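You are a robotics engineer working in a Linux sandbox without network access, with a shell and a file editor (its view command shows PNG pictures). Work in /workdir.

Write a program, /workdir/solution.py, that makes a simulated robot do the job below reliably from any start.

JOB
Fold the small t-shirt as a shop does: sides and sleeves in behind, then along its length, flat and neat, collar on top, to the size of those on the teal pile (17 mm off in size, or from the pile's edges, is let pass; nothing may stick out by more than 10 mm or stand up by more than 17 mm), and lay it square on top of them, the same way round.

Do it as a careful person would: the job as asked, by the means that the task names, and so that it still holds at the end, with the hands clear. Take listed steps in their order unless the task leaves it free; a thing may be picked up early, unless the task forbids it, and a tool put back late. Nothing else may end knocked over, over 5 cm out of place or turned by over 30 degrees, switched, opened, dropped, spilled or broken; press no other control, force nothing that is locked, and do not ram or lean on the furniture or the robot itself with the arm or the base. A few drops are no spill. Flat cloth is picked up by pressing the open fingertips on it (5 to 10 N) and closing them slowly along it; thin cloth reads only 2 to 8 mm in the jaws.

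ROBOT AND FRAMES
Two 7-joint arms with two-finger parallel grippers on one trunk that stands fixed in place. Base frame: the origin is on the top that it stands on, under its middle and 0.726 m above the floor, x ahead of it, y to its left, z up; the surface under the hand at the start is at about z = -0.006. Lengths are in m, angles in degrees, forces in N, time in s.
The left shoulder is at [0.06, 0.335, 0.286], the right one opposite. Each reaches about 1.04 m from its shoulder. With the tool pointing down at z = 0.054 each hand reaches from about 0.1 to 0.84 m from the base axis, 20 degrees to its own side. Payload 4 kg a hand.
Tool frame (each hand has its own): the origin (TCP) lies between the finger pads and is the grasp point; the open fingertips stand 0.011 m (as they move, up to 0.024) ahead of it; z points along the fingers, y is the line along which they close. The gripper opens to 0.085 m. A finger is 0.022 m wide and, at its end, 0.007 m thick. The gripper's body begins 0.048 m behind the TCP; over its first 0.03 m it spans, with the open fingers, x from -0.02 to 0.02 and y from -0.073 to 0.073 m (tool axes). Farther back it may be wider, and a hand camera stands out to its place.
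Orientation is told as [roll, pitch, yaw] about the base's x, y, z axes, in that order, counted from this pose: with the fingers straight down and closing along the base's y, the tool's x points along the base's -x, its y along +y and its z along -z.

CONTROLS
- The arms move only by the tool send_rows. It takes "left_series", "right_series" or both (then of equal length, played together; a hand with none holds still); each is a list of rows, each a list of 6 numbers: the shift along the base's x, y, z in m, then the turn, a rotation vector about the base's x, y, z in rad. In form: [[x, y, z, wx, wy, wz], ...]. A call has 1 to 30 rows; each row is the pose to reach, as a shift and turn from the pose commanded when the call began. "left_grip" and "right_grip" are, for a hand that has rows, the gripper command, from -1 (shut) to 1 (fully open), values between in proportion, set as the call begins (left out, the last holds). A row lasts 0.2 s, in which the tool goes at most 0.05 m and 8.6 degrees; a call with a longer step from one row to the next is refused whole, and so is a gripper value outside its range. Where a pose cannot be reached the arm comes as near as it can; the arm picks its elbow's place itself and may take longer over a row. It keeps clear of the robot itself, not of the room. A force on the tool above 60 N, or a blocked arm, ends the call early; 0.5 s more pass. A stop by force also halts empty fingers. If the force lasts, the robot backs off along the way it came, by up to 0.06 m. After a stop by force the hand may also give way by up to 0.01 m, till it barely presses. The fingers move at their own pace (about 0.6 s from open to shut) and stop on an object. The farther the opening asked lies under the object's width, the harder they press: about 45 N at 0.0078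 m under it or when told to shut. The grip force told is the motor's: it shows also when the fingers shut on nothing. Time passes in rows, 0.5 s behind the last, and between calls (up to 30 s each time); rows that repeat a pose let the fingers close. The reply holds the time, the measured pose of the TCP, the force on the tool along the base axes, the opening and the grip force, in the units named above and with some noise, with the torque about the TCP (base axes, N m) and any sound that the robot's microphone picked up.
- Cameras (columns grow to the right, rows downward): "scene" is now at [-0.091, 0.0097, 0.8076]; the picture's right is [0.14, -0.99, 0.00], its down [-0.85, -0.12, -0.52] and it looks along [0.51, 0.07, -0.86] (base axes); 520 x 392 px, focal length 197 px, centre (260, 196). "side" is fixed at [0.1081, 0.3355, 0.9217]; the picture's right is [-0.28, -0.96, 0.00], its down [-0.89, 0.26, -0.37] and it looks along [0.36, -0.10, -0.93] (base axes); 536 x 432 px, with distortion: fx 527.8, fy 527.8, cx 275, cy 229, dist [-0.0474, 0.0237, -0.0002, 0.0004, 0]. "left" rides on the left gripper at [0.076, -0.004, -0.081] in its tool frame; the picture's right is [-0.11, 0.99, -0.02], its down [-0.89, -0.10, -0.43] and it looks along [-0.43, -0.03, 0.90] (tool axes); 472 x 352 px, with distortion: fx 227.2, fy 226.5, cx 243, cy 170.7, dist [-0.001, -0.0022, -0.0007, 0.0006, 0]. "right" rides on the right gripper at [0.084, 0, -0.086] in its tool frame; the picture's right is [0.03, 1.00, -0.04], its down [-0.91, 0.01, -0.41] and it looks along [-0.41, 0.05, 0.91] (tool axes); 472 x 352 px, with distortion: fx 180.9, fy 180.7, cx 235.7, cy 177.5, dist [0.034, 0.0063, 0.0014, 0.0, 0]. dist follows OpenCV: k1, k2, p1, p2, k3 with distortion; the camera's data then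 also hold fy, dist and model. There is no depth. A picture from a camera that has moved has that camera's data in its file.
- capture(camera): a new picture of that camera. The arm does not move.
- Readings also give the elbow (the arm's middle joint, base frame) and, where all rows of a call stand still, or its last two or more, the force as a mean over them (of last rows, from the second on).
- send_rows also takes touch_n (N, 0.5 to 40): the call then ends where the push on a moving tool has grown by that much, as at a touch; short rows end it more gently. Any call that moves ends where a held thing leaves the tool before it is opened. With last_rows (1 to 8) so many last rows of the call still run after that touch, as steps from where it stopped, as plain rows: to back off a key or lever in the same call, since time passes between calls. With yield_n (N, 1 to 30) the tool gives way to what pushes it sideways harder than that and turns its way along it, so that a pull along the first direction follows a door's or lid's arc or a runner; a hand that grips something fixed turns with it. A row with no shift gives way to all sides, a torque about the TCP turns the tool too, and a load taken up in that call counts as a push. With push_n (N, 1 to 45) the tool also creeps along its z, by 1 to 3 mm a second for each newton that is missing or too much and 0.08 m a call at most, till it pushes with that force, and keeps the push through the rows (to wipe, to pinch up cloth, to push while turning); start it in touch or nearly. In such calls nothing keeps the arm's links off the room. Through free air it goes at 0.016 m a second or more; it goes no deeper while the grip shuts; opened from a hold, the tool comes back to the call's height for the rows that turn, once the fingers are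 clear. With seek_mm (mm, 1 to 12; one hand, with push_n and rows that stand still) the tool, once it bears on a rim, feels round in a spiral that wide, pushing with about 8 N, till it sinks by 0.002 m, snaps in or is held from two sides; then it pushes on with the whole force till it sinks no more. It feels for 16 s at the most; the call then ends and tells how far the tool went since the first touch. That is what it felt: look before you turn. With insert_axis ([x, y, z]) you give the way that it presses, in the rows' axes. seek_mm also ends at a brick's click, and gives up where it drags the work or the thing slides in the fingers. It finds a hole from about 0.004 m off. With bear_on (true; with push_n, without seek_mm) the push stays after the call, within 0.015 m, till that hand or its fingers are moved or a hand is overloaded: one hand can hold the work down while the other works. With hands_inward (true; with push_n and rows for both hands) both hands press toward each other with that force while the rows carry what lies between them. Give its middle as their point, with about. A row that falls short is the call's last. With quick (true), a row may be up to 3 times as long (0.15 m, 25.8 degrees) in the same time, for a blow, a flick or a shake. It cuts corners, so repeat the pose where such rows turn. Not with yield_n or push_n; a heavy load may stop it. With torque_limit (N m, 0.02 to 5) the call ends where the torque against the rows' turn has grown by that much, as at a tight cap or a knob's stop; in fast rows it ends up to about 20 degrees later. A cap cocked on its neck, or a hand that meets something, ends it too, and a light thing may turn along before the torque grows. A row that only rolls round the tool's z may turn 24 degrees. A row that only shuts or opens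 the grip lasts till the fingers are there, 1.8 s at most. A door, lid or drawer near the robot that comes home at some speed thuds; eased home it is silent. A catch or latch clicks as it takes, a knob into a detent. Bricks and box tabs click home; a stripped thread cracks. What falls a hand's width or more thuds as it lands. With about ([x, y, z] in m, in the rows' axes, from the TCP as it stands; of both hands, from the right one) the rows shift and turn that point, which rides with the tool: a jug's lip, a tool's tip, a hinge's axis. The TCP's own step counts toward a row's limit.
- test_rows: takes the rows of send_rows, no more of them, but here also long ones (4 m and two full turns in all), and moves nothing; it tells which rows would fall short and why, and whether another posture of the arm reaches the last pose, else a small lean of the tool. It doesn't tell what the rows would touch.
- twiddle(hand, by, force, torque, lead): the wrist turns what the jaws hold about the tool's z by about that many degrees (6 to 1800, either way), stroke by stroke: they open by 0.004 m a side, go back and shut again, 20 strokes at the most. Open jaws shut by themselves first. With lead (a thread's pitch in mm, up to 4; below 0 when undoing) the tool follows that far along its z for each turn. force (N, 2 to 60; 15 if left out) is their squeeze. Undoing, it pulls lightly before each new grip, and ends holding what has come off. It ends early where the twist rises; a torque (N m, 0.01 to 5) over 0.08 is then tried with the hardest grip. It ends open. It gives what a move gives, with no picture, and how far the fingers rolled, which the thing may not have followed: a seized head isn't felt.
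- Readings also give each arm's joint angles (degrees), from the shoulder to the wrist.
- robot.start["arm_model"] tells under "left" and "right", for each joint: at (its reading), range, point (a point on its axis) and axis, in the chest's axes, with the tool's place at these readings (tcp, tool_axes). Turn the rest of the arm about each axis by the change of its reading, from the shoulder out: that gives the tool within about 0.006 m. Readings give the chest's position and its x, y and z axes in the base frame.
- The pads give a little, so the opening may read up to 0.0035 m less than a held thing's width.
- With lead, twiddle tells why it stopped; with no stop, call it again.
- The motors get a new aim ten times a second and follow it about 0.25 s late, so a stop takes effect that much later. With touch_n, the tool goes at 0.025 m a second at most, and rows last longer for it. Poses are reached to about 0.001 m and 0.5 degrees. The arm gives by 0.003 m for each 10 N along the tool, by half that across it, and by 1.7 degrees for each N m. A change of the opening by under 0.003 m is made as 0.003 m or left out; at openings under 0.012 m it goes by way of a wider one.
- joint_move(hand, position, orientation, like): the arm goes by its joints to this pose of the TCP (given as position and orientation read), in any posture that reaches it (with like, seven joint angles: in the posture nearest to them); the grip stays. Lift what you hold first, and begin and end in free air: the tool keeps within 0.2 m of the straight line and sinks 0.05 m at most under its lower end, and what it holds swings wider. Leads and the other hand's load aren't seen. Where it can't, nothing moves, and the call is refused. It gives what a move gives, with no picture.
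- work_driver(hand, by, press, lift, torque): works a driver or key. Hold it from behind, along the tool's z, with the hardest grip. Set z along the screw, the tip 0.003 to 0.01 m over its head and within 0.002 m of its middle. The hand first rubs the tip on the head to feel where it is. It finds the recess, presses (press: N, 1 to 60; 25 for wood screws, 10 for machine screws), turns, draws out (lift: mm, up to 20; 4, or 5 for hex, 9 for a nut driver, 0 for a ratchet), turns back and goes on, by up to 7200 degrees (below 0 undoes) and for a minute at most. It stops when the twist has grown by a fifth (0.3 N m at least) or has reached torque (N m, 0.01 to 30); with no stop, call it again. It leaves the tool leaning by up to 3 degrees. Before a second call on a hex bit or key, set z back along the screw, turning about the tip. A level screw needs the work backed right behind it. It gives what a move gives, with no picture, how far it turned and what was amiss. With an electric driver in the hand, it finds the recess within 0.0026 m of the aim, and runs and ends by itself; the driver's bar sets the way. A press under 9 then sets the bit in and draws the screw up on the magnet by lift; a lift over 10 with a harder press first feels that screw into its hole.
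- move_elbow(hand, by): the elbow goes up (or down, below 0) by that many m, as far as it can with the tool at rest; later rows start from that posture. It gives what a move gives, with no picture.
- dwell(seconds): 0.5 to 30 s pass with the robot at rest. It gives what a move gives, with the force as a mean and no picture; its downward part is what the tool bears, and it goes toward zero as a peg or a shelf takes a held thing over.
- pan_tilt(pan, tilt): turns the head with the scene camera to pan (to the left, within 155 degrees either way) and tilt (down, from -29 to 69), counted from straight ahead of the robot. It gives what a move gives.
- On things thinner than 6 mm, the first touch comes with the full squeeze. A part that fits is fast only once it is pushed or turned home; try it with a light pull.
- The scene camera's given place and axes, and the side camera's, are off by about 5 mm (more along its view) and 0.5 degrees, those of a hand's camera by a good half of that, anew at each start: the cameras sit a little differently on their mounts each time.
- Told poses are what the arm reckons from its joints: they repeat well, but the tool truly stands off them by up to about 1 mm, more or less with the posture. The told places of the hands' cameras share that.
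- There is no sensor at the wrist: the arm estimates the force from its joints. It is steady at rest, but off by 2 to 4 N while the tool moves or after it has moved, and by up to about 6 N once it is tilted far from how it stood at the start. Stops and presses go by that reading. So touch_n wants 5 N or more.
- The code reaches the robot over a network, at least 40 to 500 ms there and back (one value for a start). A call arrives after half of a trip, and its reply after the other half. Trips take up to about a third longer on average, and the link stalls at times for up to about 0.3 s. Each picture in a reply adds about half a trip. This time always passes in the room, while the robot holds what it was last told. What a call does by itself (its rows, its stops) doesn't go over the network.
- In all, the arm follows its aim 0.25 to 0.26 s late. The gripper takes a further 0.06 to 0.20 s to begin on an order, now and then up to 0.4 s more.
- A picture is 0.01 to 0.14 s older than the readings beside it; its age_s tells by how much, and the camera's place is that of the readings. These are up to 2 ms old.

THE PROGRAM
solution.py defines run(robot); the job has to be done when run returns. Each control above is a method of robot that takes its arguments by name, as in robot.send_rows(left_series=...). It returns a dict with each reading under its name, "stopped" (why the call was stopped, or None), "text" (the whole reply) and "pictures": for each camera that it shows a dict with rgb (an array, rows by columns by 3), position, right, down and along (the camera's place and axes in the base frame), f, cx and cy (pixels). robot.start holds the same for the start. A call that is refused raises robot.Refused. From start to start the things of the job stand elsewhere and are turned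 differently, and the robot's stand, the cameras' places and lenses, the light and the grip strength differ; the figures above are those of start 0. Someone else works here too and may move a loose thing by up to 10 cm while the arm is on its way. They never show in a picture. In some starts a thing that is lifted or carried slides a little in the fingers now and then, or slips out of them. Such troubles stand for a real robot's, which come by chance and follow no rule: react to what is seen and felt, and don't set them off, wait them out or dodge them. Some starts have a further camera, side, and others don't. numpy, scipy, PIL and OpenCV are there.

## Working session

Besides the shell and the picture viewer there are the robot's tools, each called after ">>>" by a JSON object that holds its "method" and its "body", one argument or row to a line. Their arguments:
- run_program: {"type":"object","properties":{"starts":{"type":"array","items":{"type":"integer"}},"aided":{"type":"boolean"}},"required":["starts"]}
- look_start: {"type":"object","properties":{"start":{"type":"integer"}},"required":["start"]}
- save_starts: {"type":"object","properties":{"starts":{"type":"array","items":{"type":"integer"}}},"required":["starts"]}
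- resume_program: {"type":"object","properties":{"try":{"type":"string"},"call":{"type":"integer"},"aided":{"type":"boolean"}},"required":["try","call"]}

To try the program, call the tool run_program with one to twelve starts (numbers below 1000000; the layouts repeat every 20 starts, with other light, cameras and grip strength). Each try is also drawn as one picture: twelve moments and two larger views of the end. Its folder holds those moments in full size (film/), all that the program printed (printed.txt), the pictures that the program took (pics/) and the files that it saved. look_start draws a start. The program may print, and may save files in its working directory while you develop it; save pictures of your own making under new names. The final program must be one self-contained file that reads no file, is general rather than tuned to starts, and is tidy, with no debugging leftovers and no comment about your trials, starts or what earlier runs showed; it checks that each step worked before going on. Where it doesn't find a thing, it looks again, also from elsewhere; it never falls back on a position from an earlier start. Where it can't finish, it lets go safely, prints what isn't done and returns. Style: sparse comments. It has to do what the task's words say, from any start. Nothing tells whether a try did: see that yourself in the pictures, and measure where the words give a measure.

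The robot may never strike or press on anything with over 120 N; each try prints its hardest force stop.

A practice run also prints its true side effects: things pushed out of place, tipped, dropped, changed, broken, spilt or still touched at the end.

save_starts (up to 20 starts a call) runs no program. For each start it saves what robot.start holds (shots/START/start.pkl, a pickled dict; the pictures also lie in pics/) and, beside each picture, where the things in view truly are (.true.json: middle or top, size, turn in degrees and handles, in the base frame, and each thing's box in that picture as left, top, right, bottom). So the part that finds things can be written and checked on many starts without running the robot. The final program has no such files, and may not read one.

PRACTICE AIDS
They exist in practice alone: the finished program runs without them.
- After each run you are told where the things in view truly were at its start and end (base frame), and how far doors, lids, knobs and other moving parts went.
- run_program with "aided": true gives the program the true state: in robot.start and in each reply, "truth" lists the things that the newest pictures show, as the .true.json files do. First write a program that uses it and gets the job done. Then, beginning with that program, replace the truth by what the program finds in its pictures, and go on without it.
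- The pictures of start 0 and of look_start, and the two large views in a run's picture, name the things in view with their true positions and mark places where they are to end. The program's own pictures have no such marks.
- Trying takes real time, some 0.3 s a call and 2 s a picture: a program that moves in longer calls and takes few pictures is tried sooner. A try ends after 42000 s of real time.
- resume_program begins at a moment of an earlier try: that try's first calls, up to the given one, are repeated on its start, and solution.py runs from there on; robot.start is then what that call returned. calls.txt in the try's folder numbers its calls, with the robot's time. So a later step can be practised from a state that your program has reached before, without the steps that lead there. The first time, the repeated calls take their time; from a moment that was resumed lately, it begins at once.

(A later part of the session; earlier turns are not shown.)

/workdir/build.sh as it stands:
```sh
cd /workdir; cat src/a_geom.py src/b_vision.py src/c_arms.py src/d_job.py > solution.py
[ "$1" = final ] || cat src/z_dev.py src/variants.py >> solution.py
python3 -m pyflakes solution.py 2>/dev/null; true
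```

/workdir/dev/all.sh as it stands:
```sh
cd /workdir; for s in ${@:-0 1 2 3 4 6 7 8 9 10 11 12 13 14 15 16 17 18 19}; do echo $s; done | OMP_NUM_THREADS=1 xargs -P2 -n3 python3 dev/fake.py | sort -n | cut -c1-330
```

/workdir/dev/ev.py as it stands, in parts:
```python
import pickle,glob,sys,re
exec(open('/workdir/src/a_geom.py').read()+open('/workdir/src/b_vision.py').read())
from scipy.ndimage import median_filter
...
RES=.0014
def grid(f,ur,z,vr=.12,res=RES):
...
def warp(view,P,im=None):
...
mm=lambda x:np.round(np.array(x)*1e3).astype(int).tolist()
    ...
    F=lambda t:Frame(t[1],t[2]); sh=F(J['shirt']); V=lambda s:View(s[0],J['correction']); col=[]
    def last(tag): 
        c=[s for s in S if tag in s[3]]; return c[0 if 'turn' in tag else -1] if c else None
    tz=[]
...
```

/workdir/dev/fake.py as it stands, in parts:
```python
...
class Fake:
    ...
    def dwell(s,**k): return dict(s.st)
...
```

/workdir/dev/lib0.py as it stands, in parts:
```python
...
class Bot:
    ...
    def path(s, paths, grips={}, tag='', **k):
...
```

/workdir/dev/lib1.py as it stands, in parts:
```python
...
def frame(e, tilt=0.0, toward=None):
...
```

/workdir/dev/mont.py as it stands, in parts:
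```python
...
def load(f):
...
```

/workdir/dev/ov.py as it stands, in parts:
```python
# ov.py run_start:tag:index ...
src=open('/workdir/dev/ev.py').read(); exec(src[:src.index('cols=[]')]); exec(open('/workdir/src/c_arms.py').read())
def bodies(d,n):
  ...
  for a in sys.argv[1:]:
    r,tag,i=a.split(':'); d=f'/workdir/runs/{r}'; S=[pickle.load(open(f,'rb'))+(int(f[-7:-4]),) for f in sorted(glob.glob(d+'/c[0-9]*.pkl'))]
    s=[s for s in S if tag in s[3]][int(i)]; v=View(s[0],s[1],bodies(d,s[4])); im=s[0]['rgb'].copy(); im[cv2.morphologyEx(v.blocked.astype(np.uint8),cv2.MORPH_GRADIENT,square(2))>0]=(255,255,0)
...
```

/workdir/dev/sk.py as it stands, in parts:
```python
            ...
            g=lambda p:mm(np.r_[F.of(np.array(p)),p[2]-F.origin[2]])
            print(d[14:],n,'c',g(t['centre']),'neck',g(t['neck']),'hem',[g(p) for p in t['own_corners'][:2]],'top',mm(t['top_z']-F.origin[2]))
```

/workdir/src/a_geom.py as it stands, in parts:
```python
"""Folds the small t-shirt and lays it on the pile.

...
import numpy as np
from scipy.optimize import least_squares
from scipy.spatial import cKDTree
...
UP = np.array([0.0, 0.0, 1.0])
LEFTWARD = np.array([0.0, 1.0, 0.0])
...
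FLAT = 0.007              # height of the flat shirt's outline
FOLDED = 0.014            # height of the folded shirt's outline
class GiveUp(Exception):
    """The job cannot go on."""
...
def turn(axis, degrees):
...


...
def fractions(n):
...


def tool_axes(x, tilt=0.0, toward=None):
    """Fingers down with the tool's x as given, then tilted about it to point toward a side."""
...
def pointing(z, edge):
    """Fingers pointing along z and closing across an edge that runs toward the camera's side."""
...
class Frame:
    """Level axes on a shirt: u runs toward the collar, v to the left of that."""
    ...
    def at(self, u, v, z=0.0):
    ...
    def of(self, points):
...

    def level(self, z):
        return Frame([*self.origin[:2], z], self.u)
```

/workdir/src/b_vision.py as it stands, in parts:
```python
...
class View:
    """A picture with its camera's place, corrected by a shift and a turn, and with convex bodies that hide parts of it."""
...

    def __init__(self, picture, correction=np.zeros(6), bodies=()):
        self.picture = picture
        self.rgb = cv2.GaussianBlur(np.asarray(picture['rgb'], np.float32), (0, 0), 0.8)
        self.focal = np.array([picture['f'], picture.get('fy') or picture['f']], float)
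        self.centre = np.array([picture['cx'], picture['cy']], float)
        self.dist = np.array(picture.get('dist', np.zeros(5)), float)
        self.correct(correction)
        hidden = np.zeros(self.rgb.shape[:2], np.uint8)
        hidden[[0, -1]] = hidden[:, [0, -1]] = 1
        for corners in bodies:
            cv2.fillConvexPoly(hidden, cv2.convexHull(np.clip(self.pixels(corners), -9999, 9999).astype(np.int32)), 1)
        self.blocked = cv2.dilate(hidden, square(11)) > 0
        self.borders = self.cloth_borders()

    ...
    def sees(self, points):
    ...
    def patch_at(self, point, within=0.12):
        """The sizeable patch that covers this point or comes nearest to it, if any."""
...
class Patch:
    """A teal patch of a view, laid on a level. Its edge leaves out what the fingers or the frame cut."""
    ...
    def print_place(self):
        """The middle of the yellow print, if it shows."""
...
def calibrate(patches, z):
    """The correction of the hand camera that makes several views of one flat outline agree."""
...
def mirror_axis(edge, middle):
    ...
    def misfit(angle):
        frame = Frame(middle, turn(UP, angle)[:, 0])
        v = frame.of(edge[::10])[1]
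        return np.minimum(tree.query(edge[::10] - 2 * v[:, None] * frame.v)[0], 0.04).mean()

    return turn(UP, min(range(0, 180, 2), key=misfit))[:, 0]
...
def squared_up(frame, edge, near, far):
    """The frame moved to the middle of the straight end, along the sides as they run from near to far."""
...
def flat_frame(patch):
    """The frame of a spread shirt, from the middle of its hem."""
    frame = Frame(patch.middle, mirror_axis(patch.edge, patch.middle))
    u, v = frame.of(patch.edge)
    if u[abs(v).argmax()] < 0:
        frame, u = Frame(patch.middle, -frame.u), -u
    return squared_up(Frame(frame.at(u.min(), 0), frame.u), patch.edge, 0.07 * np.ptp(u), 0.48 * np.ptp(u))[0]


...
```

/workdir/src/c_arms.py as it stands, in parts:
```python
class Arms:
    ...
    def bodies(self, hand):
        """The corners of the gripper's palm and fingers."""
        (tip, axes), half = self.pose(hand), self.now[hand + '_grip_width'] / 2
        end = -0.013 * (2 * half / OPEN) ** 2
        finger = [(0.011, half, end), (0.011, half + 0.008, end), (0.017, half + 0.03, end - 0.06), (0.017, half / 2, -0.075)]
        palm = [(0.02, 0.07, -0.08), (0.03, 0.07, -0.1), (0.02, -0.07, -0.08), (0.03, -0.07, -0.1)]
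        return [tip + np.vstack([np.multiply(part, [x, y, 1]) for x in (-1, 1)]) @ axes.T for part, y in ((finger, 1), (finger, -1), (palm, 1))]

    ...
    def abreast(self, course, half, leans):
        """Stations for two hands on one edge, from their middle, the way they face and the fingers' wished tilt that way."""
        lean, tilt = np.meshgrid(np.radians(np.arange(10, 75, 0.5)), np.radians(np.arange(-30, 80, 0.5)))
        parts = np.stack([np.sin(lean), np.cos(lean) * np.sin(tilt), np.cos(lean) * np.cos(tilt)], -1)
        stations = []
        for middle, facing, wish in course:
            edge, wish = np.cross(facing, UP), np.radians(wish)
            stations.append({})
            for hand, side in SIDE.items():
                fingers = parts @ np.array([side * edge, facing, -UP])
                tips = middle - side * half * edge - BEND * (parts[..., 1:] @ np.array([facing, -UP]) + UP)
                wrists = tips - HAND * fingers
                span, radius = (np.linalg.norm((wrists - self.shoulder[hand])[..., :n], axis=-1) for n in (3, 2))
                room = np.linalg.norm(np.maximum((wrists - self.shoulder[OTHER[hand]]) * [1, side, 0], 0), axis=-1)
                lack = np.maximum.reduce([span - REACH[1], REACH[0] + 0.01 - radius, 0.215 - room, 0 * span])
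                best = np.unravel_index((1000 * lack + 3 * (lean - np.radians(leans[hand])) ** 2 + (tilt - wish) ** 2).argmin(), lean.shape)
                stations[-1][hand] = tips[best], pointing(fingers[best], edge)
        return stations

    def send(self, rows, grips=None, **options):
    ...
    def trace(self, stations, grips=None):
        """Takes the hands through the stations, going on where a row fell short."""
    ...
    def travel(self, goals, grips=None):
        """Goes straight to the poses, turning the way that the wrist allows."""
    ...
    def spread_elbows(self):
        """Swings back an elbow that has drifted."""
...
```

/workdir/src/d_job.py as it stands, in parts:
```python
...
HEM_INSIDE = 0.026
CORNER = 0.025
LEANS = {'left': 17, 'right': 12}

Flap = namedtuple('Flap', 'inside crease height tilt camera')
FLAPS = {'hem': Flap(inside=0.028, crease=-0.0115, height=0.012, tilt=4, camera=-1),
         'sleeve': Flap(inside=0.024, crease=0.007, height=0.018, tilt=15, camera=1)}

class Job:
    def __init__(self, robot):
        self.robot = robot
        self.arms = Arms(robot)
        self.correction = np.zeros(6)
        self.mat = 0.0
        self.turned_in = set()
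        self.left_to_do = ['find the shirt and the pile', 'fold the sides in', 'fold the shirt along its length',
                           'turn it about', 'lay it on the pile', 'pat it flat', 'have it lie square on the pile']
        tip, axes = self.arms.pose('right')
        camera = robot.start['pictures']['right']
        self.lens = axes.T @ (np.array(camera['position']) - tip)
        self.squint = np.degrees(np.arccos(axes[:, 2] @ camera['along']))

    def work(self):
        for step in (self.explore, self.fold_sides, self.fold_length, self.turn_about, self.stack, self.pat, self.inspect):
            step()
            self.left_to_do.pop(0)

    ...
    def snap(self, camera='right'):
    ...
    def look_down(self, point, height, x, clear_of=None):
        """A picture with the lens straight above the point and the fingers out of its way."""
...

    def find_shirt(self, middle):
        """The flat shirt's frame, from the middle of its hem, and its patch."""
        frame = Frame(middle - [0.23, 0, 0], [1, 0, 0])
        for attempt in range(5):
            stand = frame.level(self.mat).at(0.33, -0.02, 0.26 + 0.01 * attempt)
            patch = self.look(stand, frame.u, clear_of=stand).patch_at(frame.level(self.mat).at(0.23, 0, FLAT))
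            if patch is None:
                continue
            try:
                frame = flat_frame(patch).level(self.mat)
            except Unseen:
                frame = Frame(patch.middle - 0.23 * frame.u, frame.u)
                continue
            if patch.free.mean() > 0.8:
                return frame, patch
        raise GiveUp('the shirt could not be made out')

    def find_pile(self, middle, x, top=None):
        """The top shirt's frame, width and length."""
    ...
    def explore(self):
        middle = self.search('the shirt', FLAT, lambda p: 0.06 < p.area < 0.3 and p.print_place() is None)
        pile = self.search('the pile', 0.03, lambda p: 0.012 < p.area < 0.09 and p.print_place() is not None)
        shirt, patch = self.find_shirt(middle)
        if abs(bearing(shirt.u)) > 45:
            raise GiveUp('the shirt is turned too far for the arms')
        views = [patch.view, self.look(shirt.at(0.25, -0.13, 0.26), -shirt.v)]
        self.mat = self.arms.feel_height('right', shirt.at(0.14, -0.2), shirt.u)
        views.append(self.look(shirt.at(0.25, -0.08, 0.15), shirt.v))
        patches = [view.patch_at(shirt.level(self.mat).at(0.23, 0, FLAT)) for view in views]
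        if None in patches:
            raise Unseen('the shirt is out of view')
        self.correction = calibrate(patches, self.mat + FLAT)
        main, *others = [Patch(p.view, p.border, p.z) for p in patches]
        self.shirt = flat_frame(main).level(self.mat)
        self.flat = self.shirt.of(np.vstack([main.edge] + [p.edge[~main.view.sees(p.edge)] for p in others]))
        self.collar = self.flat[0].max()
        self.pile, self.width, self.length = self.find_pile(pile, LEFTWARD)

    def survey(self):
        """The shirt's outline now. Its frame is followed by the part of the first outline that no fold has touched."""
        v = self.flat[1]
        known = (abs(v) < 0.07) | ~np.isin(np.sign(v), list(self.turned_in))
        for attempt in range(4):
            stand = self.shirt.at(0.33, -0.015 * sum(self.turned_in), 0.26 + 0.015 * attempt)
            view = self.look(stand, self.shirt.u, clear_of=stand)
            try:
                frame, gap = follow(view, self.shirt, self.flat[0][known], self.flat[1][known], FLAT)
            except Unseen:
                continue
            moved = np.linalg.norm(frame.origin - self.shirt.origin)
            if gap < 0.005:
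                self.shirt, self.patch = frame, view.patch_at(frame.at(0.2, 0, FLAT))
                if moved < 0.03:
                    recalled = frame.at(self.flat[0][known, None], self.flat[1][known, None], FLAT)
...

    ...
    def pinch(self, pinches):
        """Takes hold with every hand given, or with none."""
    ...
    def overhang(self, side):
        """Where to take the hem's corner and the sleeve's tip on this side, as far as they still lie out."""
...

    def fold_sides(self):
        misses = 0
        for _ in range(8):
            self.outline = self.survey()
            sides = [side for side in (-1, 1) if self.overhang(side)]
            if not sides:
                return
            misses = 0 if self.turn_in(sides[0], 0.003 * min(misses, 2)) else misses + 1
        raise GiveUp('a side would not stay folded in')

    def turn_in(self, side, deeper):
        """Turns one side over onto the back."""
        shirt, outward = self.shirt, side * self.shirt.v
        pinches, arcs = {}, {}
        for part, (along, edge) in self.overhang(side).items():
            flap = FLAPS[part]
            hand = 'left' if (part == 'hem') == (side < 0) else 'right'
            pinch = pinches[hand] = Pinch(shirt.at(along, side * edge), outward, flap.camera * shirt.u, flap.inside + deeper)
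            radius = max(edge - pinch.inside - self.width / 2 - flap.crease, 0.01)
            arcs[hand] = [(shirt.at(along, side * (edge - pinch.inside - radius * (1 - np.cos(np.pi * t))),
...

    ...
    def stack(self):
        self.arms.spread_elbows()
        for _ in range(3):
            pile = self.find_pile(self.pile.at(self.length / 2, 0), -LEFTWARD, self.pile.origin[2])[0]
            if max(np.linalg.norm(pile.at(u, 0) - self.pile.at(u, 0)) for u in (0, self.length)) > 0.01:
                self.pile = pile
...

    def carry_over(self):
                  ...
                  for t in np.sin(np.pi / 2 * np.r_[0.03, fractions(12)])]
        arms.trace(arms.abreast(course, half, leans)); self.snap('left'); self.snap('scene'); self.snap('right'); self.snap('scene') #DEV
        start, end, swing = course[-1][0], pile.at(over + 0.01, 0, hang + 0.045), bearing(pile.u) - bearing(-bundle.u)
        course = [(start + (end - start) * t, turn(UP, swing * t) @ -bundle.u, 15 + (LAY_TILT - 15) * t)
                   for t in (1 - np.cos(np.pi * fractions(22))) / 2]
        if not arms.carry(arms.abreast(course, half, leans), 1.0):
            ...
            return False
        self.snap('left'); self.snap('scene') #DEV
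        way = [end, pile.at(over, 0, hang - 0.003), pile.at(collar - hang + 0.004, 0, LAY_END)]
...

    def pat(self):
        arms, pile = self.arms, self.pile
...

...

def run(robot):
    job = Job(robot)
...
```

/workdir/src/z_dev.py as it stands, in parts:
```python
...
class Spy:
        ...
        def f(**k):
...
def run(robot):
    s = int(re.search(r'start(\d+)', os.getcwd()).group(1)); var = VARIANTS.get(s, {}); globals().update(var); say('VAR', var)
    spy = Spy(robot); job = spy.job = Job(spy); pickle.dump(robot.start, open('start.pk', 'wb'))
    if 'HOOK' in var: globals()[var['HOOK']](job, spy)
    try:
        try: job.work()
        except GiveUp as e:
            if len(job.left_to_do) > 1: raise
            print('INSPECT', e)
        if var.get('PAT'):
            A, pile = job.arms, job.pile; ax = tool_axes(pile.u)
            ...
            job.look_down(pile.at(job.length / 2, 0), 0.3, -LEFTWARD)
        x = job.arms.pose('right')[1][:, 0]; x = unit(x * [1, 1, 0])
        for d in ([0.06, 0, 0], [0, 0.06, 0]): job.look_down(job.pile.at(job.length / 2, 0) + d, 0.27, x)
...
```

View /workdir/b.png

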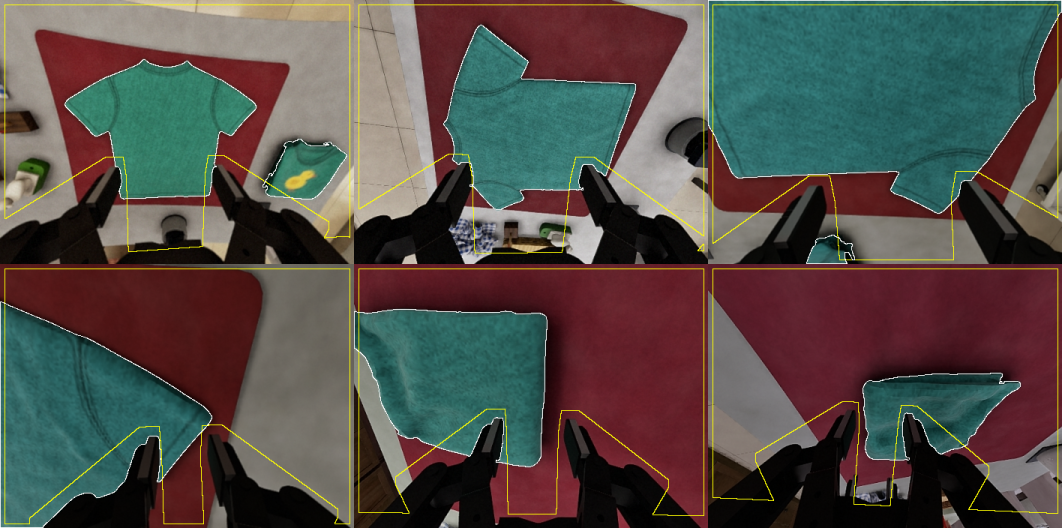

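```bash
cd /workdir && python3 - <<'E'
p='/workdir/src/c_arms.py'; s=open(p).read()
s=s.replace("finger = [(0.011, half, end), (0.011, half + 0.008, end), (0.017, half + 0.03, end - 0.06), (0.017, half / 2, -0.075)]","finger = [(0.009, half, end), (0.009, half + 0.008, end), (0.02, 0.078, end - 0.06), (0.02, 0.078, -0.09), (0.017, 0.7 * half, -0.08)]")
open(p,'w').write(s)
p='/workdir/src/b_vision.py'; s=open(p).read()
s=s.replace('''    return squared_up(Frame(frame.at(u.min(), 0), frame.u), patch.edge, 0.07 * np.ptp(u), 0.48 * np.ptp(u))[0]
''','''    frame = squared_up(Frame(frame.at(u.min(), 0), frame.u), patch.edge, 0.07 * np.ptp(u), 0.48 * np.ptp(u))[0]
    tree, points = cKDTree(patch.edge), patch.edge[::4]

    def axis(x):
        return Frame(frame.at(0, x[0]), frame.u + x[1] * frame.v)

    def mirrored(x):
        return points - 2 * axis(x).of(points)[1][:, None] * axis(x).v

    seen = patch.view.sees(mirrored([0, 0]))
    fit = minimize(lambda x: np.minimum(tree.query(mirrored(x)[seen])[0], 0.012).mean(), [0, 0], method='Nelder-Mead',
                   options={'initial_simplex': [[0, 0], [0.003, 0], [0, 0.01]], 'fatol': 1e-6})
    global OLD; OLD = frame #TMP
    return axis(fit.x)
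''')
open(p,'w').write(s)
p='/workdir/src/a_geom.py'; s=open(p).read()
s=s.replace("import least_squares","import least_squares, minimize"); open(p,'w').write(s)
E
cat > dev/ff.py <<'E'
import sys; sys.path.insert(0,'/workdir/dev'); import ov; from ov import *
for d in sorted(glob.glob('/workdir/runs/01[456]_start*')):
    J=pickle.load(open(d+'/job.pk','rb')); S=[pickle.load(open(f,'rb'))+(int(f[-7:-4]),) for f in sorted(glob.glob(d+'/c[0-9]*.pkl'))]
    s=[s for s in S if 'find_shirt' in s[3]][-1]; C=np.array([t for t in s[2] if t['name']=='small t-shirt'][0]['own_corners']); o=(C[0]+C[1])/2; sh=Frame(np.r_[o[:2],J['mat']],(C[2]+C[3])/2-o)
    ps=[View(x[0],np.zeros(6),bodies(d,x[4])).patch_at(sh.at(.2,0,FLAT)) for x in [s]+[x for x in S if x[3]=='explore/look']]; c=calibrate(ps,J['mat']+FLAT)
    p=Patch(ps[0].view,ps[0].border,ps[0].z); f=flat_frame(p)
    print(d[14:],round(p.free.mean(),2),'old',[mm(sh.of(ov.OLD.at(u,0))[1]) for u in(0,.4)],'new',[mm(sh.of(f.at(u,0))[1]) for u in(0,.4)],'u',mm(sh.of(f.origin)[0]),'dc',mm(c-J['correction']))
E
python3 dev/ff.py
```

```text
014_start10 0.92 old [-1, 1] new [-1, 2] u -1 dc [0, 0, 0, 0, 0, 0]
014_start13 0.88 old [-3, -1] new [-3, -1] u 0 dc [0, 0, 0, 0, -1, 0]
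014_start18 0.91 old [-22, 20] new [0, 0] u -6 dc [1, 0, 1, 0, -2, 1]
014_start3 0.9 old [-1, -1] new [0, -1] u -3 dc [1, 0, 1, 0, -2, 0]
014_start4 0.91 old [-3, 0] new [-3, 0] u -5 dc [0, 0, 0, 0, -1, 0]
014_start9 0.92 old [-7, 6] new [-2, 1] u -3 dc [0, 0, 0, 0, -1, 0]
015_start0 0.9 old [-3, 0] new [-3, 0] u -2 dc [0, 0, 0, 0, -1, 0]
015_start11 0.88 old [0, 0] new [-1, 1] u -3 dc [0, 0, 0, 0, -1, 1]
015_start14 0.92 old [-2, -2] new [-2, -2] u 0 dc [0, 0, 0, 0, 0, 0]
015_start15 0.89 old [-2, 1] new [-2, 1] u -2 dc [0, 0, 0, 0, 0, 0]
015_start16 0.8 old [-1, -1] new [-1, 1] u -1 dc [0, 0, 0, 0, -1, 0]
015_start2 0.86 old [-4, 1] new [-3, 1] u -2 dc [0, 0, 0, 0, -1, 0]
016_start1 0.9 old [0, 0] new [-1, 1] u -5 dc [0, 0, 0, 0, 0, -1]
016_start17 0.9 old [-2, 1] new [-2, 1] u -4 dc [0, 0, 0, 0, 0, 0]
016_start19 0.92 old [-3, 0] new [-4, 1] u -2 dc [0, 0, 0, 0, -1, 0]
016_start23 0.87 old [-1, -1] new [-1, -1] u -1 dc [0, 0, 0, 0, -1, 0]
016_start35 0.86 old [-2, -2] new [-2, -1] u 0 dc [0, 0, 0, 0, -1, 0]
016_start5 0.92 old [-10, 6] new [-3, -1] u -2 dc [0, 0, 0, 0, 0, 0]
016_start6 0.91 old [-1, 0] new [-2, 1] u -2 dc [0, 0, 0, 0, 0, 0]
```

```bash
cd /workdir && python3 - <<'E'
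p='/workdir/src/b_vision.py'; s=open(p).read()
s=s.replace("    global OLD; OLD = frame #TMP\n","")
a=s.index("    def mirrored(x):"); b=s.index("    return axis(fit.x)")
s=s[:a]+'''    points = points[patch.view.sees(frame.mirrored(points))]
    fit = minimize(lambda x: np.minimum(tree.query(axis(x).mirrored(points))[0], 0.012).mean(), [0, 0], method='Nelder-Mead',
                   options={'initial_simplex': [[0, 0], [0.003, 0], [0, 0.01]], 'fatol': 1e-6})
'''+s[b:]
s=s.replace('''        frame = Frame(middle, turn(UP, angle)[:, 0])
        v = frame.of(edge[::10])[1]
        return np.minimum(tree.query(edge[::10] - 2 * v[:, None] * frame.v)[0], 0.04).mean()
''','''        return np.minimum(tree.query(Frame(middle, turn(UP, angle)[:, 0]).mirrored(edge[::10]))[0], 0.04).mean()
''')
open(p,'w').write(s)
p='/workdir/src/a_geom.py'; s=open(p).read()
s=s.replace('''    def level(self, z):''','''    def mirrored(self, points):
        return points - 2 * self.of(points)[1][:, None] * self.v

    def level(self, z):'''); open(p,'w').write(s)
p='/workdir/src/d_job.py'; s=open(p).read()
s=s.replace("at(0.33, -0.02, 0.26 + 0.01 * attempt)","at(0.33, -0.035, 0.26 + 0.01 * attempt)").replace("if patch.free.mean() > 0.8:","if patch.free.mean() > 0.75:")
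a=s.index("        main, *others = "); b=s.index("        self.collar =")
s=s[:a]+'''        patch = Patch(patch.view, patch.border, self.mat + FLAT)
        self.shirt = flat_frame(patch).level(self.mat)
        mirrored = self.shirt.mirrored(patch.edge)
        self.flat = self.shirt.of(np.vstack([patch.edge, mirrored[~patch.view.sees(mirrored)]]))
'''+s[b:]
s=s.replace("def survey(self):","def survey(self, side):").replace("-0.015 * sum(self.turned_in)","0.03 * side")
a=s.index("    def fold_sides("); b=s.index("    def turn_in(")
s=s[:a]+'''    def fold_sides(self):
        side, misses = 0 if self.turned_in else -1, 0
        for _ in range(10):
            self.outline = self.survey(side)
            try:
                for side in (-1, 1):
                    if self.overhang(side):
                        break
                else:
                    return
            except Unseen:
                continue
            if self.turn_in(side, 0.003 * min(misses, 2)):
                side, misses = 1 if side < 0 else 0, 0
            else:
                misses += 1
        raise GiveUp('a side would not stay folded in')

'''+s[b:]
s=s.replace("radius = max(edge - pinch.inside - self.width / 2 - flap.crease, 0.01)","radius = max(edge - pinch.inside - self.width / 2 - flap.crease[side], 0.01)")
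s=s.replace("crease=-0.0115,","crease={-1: -0.017, 1: -0.009},").replace("crease=0.007,","crease={-1: 0.008, 1: 0.007},")
s=s.replace("for t in (1 - np.cos(np.pi * fractions(22))) / 2]","for t in (1 - np.cos(np.pi * fractions(30))) / 2]")
s=s.replace("'pat it flat', 'have it lie square on the pile']","'have it lie flat and square on the pile']").replace("self.stack, self.pat, self.inspect)","self.stack, self.tidy)")
a=s.index("    def pat("); b=s.index("def run(robot)")
s=s[:a]+'''    def tidy(self):
        """Tucks in what hangs over the pile's sides, pats the shirt flat and measures it against the pile."""
        self.arms.travel({'left': (np.array([0.42, 0.22, 0.24]), tool_axes(turn(UP, -60)[:, 0]))})
        for round_ in range(4):
            u, v = self.inspect()
            out = abs(v) > self.width / 2 + TUCK_OVER
            if round_ == 3 or round_ and out.sum() < 10:
                break
            for side in (1, -1):
                if (out & (side * v > 0)).sum() >= 5:
                    self.tuck(side, u[out & (side * v > 0)], (side * v).max())
            self.pat()
        off = max(-u.min(), u.max() - self.length, abs(v).max() - self.width / 2)
        if off > 0.02:
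            raise GiveUp('it hangs about %.0f mm over an edge' % (1000 * off))

    def inspect(self):
        """The outline of the pile with the shirt on it, in the pile's frame."""
        middle = self.pile.at(self.length / 2, 0, FOLDED)
        for height in (0.29, 0.33):
            patch = self.look_down(middle, height, -self.pile.v).patch_at(middle)
            if patch is not None and patch.print_place() is not None:
                return self.pile.of(patch.edge)
        raise GiveUp('the shirt does not show face up on the pile')

    def tuck(self, side, stretch, outmost):
        """Pushes a stretch of one side back to the pile's edge with the fingers' narrow faces."""
        pile, axes = self.pile, tool_axes(-self.pile.v)
        outside, inside = side * (outmost + 0.025), side * (self.width / 2 + TUCK_TO)
        n = int(np.ptp(stretch) / 0.05) + 1
        strokes = (outside, 0.06), (outside, 0.02), (outside, TUCK_Z), *((outside + (inside - outside) * t, TUCK_Z + TUCK_RISE * t) for t in fractions(5))
        places = [pile.at(u, v, z) for u in stretch.min() + np.ptp(stretch) * (fractions(n) - 0.5 / n) for v, z in strokes + strokes[2::-1]]
        self.arms.travel({'right': (places[0], axes)}, {'right': 0.018})
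        self.arms.trace([{'right': (place, axes)} for place in places])

    def pat(self):
        pile, axes = self.pile, tool_axes(-self.pile.v)
        spots = [(u * self.length, v * self.width) for v in (0.11, -0.11, -0.33, 0.33) for u in (0.24, 0.73)]
        self.arms.travel({'right': (pile.at(*spots[0], 0.08), axes)}, {'right': 0.05})
        self.arms.trace([{'right': (pile.at(*spot, z), axes)} for spot in spots for z in (0.06, 0.035, 0.02, 0.009, 0.009, 0.03, 0.06)])


'''+s[b:]
s=s.replace("CORNER = 0.025\n","CORNER = 0.025\nTUCK_OVER = 0.011\nTUCK_TO = 0.009\nTUCK_Z = 0.0\nTUCK_RISE = 0.003\n")
open(p,'w').write(s)
p='/workdir/src/z_dev.py'; s=open(p).read()
a=s.index("        if var.get('PAT'):"); b=s.index("        x = job.arms")
s=s[:a]+s[b:]
s=s.replace('''    spy = Spy(robot); job = spy.job = Job(spy); pickle.dump(robot.start, open('start.pk', 'wb'))
''','''    spy = Spy(robot)
    if 'FROM' in var: spy.start = pickle.load(open('/workdir/runs/%s/start.pk' % var['FROM'], 'rb'))
    job = spy.job = Job(spy); pickle.dump(spy.start, open('start.pk', 'wb'))
    if 'FROM' in var:
        def rich(v): return Frame(*v[1:]) if isinstance(v, tuple) and isinstance(v[0], str) else tuple(map(rich, v)) if isinstance(v, tuple) else v
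        vars(job).update({k: rich(v) for k, v in pickle.load(open('/workdir/runs/%s/job.pk' % var['FROM'], 'rb')).items()})
        job.arms.now = robot.dwell(seconds=0.5); job.left_to_do = ['x']; job.work = lambda: exec(var['DO'], globals(), {'job': job})
''')
open(p,'w').write(s)
E
cat > src/variants.py <<'E'
VARIANTS = {5: dict(FROM='016_start5', DO='job.tidy()')}
E
sh build.sh; sh dev/all.sh 1 2 6; sed -n 80,86p runs/016_start5/calls.txt | cut -c1-100
```

```text
1 201 5 ["86 tidy/inspect/look_down/look ['JUMP 35']"]
2 208 5 ["34 fold_sides/turn_in/pinch ['GAP 9']", "36 fold_sides/turn_in/pinch ['GAP 5']", "37 fold_sides/turn_in/pinch ['GAP 9']", "38 fold_sides/turn_in/pinch ['GAP 12']", "39 fold_sides/turn_in/pinch ['GAP 16']", "40 fold_sides/turn_in/carry ['GAP 16']"]
6 211 5 ["57 turn_about ['JUMP 30']", "85 tidy/inspect/look_down/look ['JUMP 39']"]
80 158.6 s capture
81 164.5 s send_rows
82 165.7 s send_rows
83 167.4 s send_rows
84 171.6 s send_rows
85 173.2 s send_rows
86 179.8 s send_rows
```

>>> {"method": "resume_program", "body": {
  "try": "runs/016_start5",
  "call": 83,
  "aided": true
}}

```text
start 5: the program ran to its end; ended at 264 s after 35 calls; force stops 0; side effects: none; picture: runs/017_start5/film.png
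truly, at the start (base frame, m): small t-shirt middle [0.424, 0.062, 0.004], its own corners (two of the hem, then the upper outer ends) [[0.203, -0.119, 0.003], [0.183, 0.214, 0.004], [0.523, 0.321, 0.004], [0.554, -0.183, 0.004]], the middle of its top edge [0.626, 0.074, 0.003], 100% lying open; easter banner middle [0.461, 0.403, 0.07], turned -87.0 degrees; banner block middle [0.46, 0.431, 0.009], turned -87.0 degrees; plaster lamb middle [0.292, 0.433, 0.037], turned 169.0 degrees; dark red mat middle [0.42, 0.036, -0.001], turned -94.0 degrees; checked napkin middle [0.615, 0.5, 0.009], its own corners [[0.526, 0.623, -0.002], [0.517, 0.407, -0.002], [0.699, 0.366, -0.002], [0.704, 0.601, -0.002]], 48% lying open; square basket middle [0.381, 0.603, 0.012], turned -93.0 degrees
truly, at the end (base frame, m): small t-shirt middle [0.383, -0.447, 0.042], its own corners (two of the hem, then the upper outer ends) [[0.299, -0.34, 0.028], [0.41, -0.346, 0.043], [0.329, -0.422, 0.043], [0.461, -0.431, 0.046]], the middle of its top edge [0.402, -0.326, 0.04], 29% lying open; folded t-shirt middle [0.391, -0.435, 0.023]; folded t-shirt middle [0.397, -0.427, 0.006]; easter banner middle [0.461, 0.403, 0.07], turned -87.0 degrees; dark red mat middle [0.42, 0.036, -0.001], turned -94.0 degrees; banner block middle [0.46, 0.431, 0.009], turned -87.0 degrees; plaster lamb middle [0.292, 0.433, 0.037], turned 169.0 degrees; checked napkin middle [0.615, 0.5, 0.009], its own corners [[0.526, 0.623, -0.002], [0.517, 0.407, -0.002], [0.699, 0.366, -0.002], [0.704, 0.601, -0.002]], 48% lying open
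```

```bash
cd /workdir && grep SNAP /tmp/start2/log.txt | cut -c1-70 | head -16; ls runs | tail -2
```

```text
[2] SNAP right explore/find_shirt/look [0.423, 0.158, 0.003] 0.01
[4] SNAP right explore/look [0.423, 0.158, 0.003] 0.01
[10] SNAP right explore/look [0.423, 0.158, 0.003] 0.01
[12] SNAP right explore/find_pile/look_down/look [0.423, 0.158, 0.003]
[14] SNAP right explore/find_pile/look_down/look [0.423, 0.158, 0.003]
[16] SNAP right explore/find_pile/look_down/look [0.423, 0.158, 0.003]
[18] SNAP right explore/find_pile/look_down/look [0.423, 0.158, 0.003]
[20] SNAP right fold_sides/survey/look [0.423, 0.158, 0.003] 0.01
[24] SNAP right fold_sides/turn_in/pinch/unmoved [0.423, 0.158, 0.003]
[33] SNAP right fold_sides/survey/look [0.423, 0.158, 0.003] 0.01
[35] SNAP right fold_sides/turn_in/pinch/unmoved [0.423, 0.158, 0.003]
[44] SNAP right fold_sides/survey/look [0.423, 0.158, 0.003] 0.01
[46] SNAP right fold_length/turn_up/pinch/unmoved [0.423, 0.158, 0.003
[55] SNAP right fold_length/find_bundle/look [0.423, 0.158, 0.003] 0.0
[58] SNAP right turn_about/pinch/unmoved [0.423, 0.158, 0.003] 0.01
[67] SNAP right turn_about/find_bundle/look [0.423, 0.158, 0.003] 0.01
016_start6
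017_start5
```

```bash
cd /workdir && cat > dev/ti.py <<'E'
src=open('/workdir/dev/ev.py').read(); exec(src[:src.index('cols=[]')])
rows=[]
for r in sys.argv[1:]:
    d='/workdir/runs/'+r; J=pickle.load(open(d+'/job.pk','rb')); pile=Frame(*J['pile'][1:]); S=[pickle.load(open(f,'rb')) for f in sorted(glob.glob(d+'/c[0-9]*.pkl'))]
    for s in [s for s in S if 'inspect' in s[3]]:
        v=View(s[0],s[1]); u,w=pile.of(v.patch_at(pile.at(.1,0,FOLDED)).edge); t=[t for t in s[2] or [] if t['name']=='small t-shirt']
        print(r,mm([u.min(),u.max(),w.min(),w.max()]),*[mm(np.array(pile.of(np.array(x['corners']+x['own_corners'][:2]))).T) for x in t]); im=warp(v,grid(pile,(-.045,.26),FOLDED,.13)[0]); im[::4,[int((.13-.09)/RES),int((.13+.09)/RES)]]=(255,0,0); rows.append(im)
cv2.imwrite('/workdir/b.png',np.hstack(rows)[:,:,::-1])
E
python3 dev/ti.py 017_start5; grep tuck runs/017_start5/log.txt | cut -c1-150 | head -8
```

```text
017_start5 [-8, 228, -87, 118] [[187, 118], [11, 85], [1, -76], [206, -86], [196, 104], [200, -13]]
017_start5 [-8, 228, -87, 110] [[192, 108], [7, 87], [1, -76], [206, -86], [196, 99], [199, -13]]
017_start5 [-9, 228, -87, 106] [[196, 98], [6, 87], [0, -76], [206, -85], [196, 98], [199, -13]]
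017_start5 [-9, 228, -86, 105] [[196, 98], [6, 88], [0, -76], [206, -85], [196, 98], [199, -13]]
[4] t=177.6 tidy/tuck/travel/trace r p=[0.2461, -0.4434, 0.1148] o=[-1.1, -2.0, 175.6] F=[0.6, -0.7, -0.1] w=0.0184 g=0.0 q=[-162, -22, -111, 139, -32
[5] t=184.4 tidy/tuck/trace r p=[0.2993, -0.3616, 0.0584] o=[0.1, -2.7, 175.7] F=[-1.1, 1.0, 0.6] w=0.0184 g=0.1 q=[-145, -39, -114, 139, -58, 42, 72]
[6] t=185.6 tidy/tuck/trace r p=[0.2548, -0.358, 0.115] o=[-0.2, -5.8, 175.5] F=[-0.6, 0.9, -0.9] w=0.0184 g=0.2 q=[-131, -31, -97, 139, -38, 49, 59] 
[13] t=206.2 tidy/tuck/travel/trace r p=[0.2543, -0.4459, 0.1141] o=[-0.5, -0.8, 176.0] F=[0.0, 0.3, -0.7] w=0.0176 g=0.0 q=[-158, -26, -105, 139, -38
[14] t=212.9 tidy/tuck/trace r p=[0.2993, -0.3649, 0.0583] o=[-0.1, -2.6, 175.6] F=[-1.5, 0.3, -0.9] w=0.0176 g=0.0 q=[-144, -42, -110, 139, -60, 45, 
[15] t=214.2 tidy/tuck/trace r p=[0.2612, -0.3619, 0.1148] o=[0.0, -4.3, 175.5] F=[-1.6, 0.1, 0.2] w=0.0176 g=0.1 q=[-131, -33, -94, 140, -42, 51, 64]
[22] t=234.8 tidy/tuck/travel/trace r p=[0.2577, -0.4508, 0.1153] o=[0.1, 0.1, 175.6] F=[-0.3, -0.7, 0.0] w=0.0176 g=0.0 q=[-157, -26, -103, 139, -40,
[23] t=241.4 tidy/tuck/trace r p=[0.2978, -0.3694, 0.0579] o=[0.1, -2.7, 175.3] F=[-0.8, 0.1, -0.2] w=0.0176 g=0.1 q=[-146, -40, -112, 139, -58, 43, 7
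```

View /workdir/b.png

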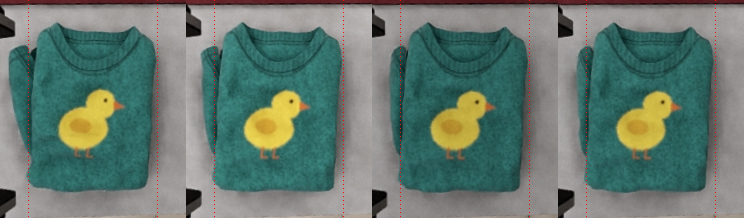

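```bash
cd /workdir && python3 - <<'E'
p='/workdir/src/d_job.py'; s=open(p).read()
s=s.replace("self.look_down(middle, height, -self.pile.v)","self.look_down(middle, height, -LEFTWARD)")
s=s.replace("""                break
            for side in (1, -1):
                if (out &""","""                break
            self.arms.spread_elbows()
            for side in (1, -1):
                if (out &""")
s=s.replace("TUCK_TO = 0.009\nTUCK_Z = 0.0\nTUCK_RISE = 0.003","TUCK_TO = -0.002\nTUCK_Z = -0.008\nTUCK_RISE = 0.016")
open(p,'w').write(s)
E
sh build.sh; python3 dev/ov.py 016_start5:explore/find_pile:1 016_start6:explore/find_pile:1 016_start17:explore/find_pile:1 015_start2:explore/find_pile:1 016_start23:explore/find_pile:1 016_start17:stack/find_pile:0
```

```text
(no output)
```

View /workdir/b.png

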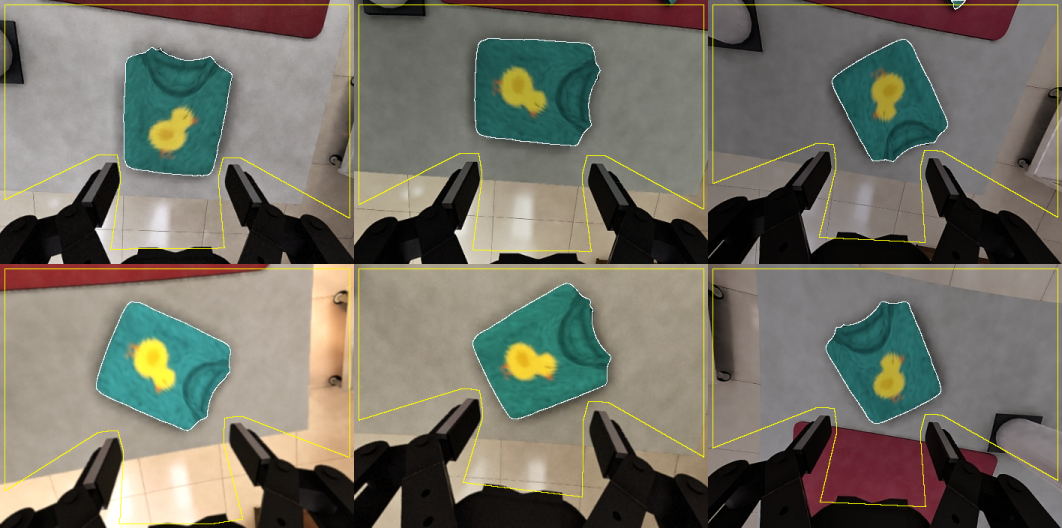

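>>> {"method": "resume_program", "body": {
  "try": "runs/016_start5",
  "call": 83,
  "aided": true
}}

```text
start 5: the program ran to its end; ended at 275 s after 35 calls; force stops 0; side effects: none; picture: runs/018_start5/film.png
truly, at the start (base frame, m): small t-shirt middle [0.424, 0.062, 0.004], its own corners (two of the hem, then the upper outer ends) [[0.203, -0.119, 0.003], [0.183, 0.214, 0.004], [0.523, 0.321, 0.004], [0.554, -0.183, 0.004]], the middle of its top edge [0.626, 0.074, 0.003], 100% lying open; easter banner middle [0.461, 0.403, 0.07], turned -87.0 degrees; banner block middle [0.46, 0.431, 0.009], turned -87.0 degrees; plaster lamb middle [0.292, 0.433, 0.037], turned 169.0 degrees; dark red mat middle [0.42, 0.036, -0.001], turned -94.0 degrees; checked napkin middle [0.615, 0.5, 0.009], its own corners [[0.526, 0.623, -0.002], [0.517, 0.407, -0.002], [0.699, 0.366, -0.002], [0.704, 0.601, -0.002]], 48% lying open; square basket middle [0.381, 0.603, 0.012], turned -93.0 degrees
truly, at the end (base frame, m): small t-shirt middle [0.384, -0.446, 0.042], its own corners (two of the hem, then the upper outer ends) [[0.301, -0.341, 0.026], [0.411, -0.345, 0.043], [0.329, -0.421, 0.042], [0.461, -0.43, 0.046]], the middle of its top edge [0.404, -0.325, 0.04], 29% lying open; folded t-shirt middle [0.391, -0.434, 0.023]; folded t-shirt middle [0.397, -0.427, 0.006]; easter banner middle [0.461, 0.403, 0.07], turned -87.0 degrees; dark red mat middle [0.42, 0.036, -0.001], turned -94.0 degrees; banner block middle [0.46, 0.431, 0.009], turned -87.0 degrees; plaster lamb middle [0.292, 0.433, 0.037], turned 169.0 degrees; checked napkin middle [0.615, 0.5, 0.009], its own corners [[0.526, 0.623, -0.002], [0.517, 0.407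, -0.002], [0.699, 0.366, -0.002], [0.704, 0.601, -0.002]], 48% lying open
```

```bash
cd /workdir && python3 dev/ti.py 018_start5; python3 - <<'E'
import cv2,numpy as np
a=cv2.imread('/workdir/b.png'); f=cv2.imread('/workdir/runs/018_start5/film.png'); print(f.shape)
h=f.shape[0]; f=f[int(h*0.58):]; f=cv2.resize(f,(1000,int(f.shape[0]*1000/f.shape[1]))); cv2.imwrite('/workdir/b.png',np.vstack([np.pad(a,((0,0),(0,1000-a.shape[1]),(0,0))),f]))
E
```

```text
018_start5 [-5, 230, -88, 117] [[187, 118], [11, 85], [1, -76], [206, -86], [196, 104], [200, -13]]
018_start5 [-5, 231, -88, 108] [[192, 106], [8, 87], [1, -76], [206, -86], [196, 98], [200, -14]]
018_start5 [-4, 232, -88, 101] [[218, 74], [7, 87], [1, -76], [206, -86], [196, 94], [200, -14]]
018_start5 [-5, 232, -89, 103] [[217, 74], [7, 88], [1, -76], [206, -86], [196, 96], [200, -14]]
(1000, 1280, 3)
```

View /workdir/b.png

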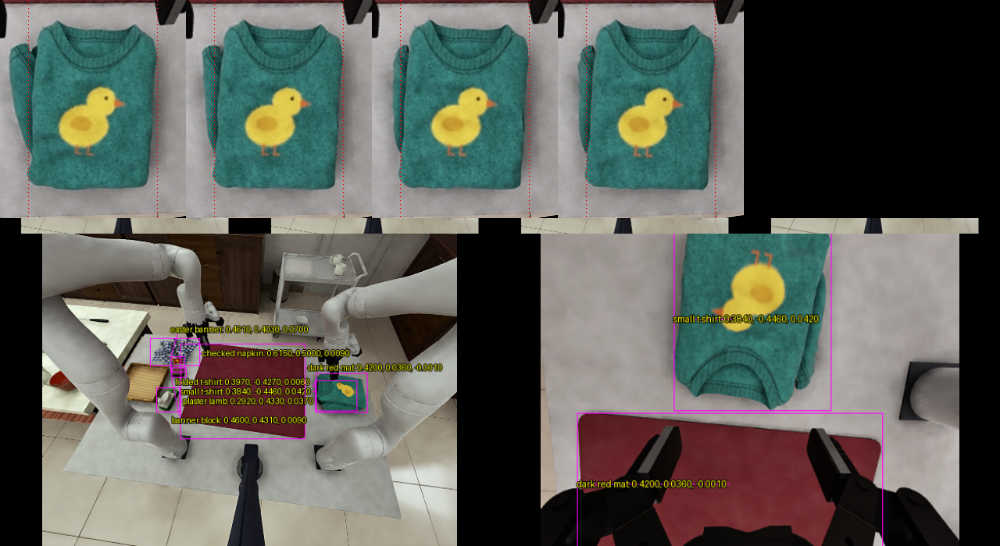

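```bash
cd /workdir && python3 - <<'E'
p='/workdir/src/d_job.py'; s=open(p).read()
s=s.replace("side * (self.width / 2 + TUCK_TO)","side * (self.width / 2 + 0.011 - min(0.5 * (outmost - self.width / 2), 0.014))").replace("TUCK_TO = -0.002\n","")
s=s.replace('''            pile = self.find_pile(self.pile.at(self.length / 2, 0), -LEFTWARD, self.pile.origin[2])[0]
''','''            pile = self.pile_as_seen = self.find_pile(self.pile.at(self.length / 2, 0), -LEFTWARD, self.pile.origin[2])[0]
''').replace("return self.pile.of(patch.edge)","return self.pile_as_seen.of(patch.edge)")
s=s.replace("self.snap('left'); self.snap('scene'); self.snap('right'); self.snap('scene') #DEV","self.snap('scene') #DEV").replace("self.snap('left'); self.snap('scene') #DEV","self.snap('scene') #DEV")
open(p,'w').write(s)
p='/workdir/src/c_arms.py'; s=open(p).read()
s=s.replace('''pointing(fingers[best], edge)
''','''pointing(fingers[best], edge)
                wish = min(wish, (wish + tilt[best]) / 2)
''')
open(p,'w').write(s)
E
echo "VARIANTS = {}" > src/variants.py
sed -i "s/def last(tag): /def last(tag):/; s/c\[0 if 'turn' in tag else -1\]/c[-1]/" dev/ev.py
sh build.sh; sh dev/all.sh 1 19 4 7 15 3
```

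```text
1 206 5 ["82 tidy/inspect/look_down/look ['JUMP 36']"]
3 208 5 []
4 208 5 []
7 211 5 []
15 213 5 []
19 212 5 ["81 tidy/inspect/look_down/look ['JUMP 40']"]
```

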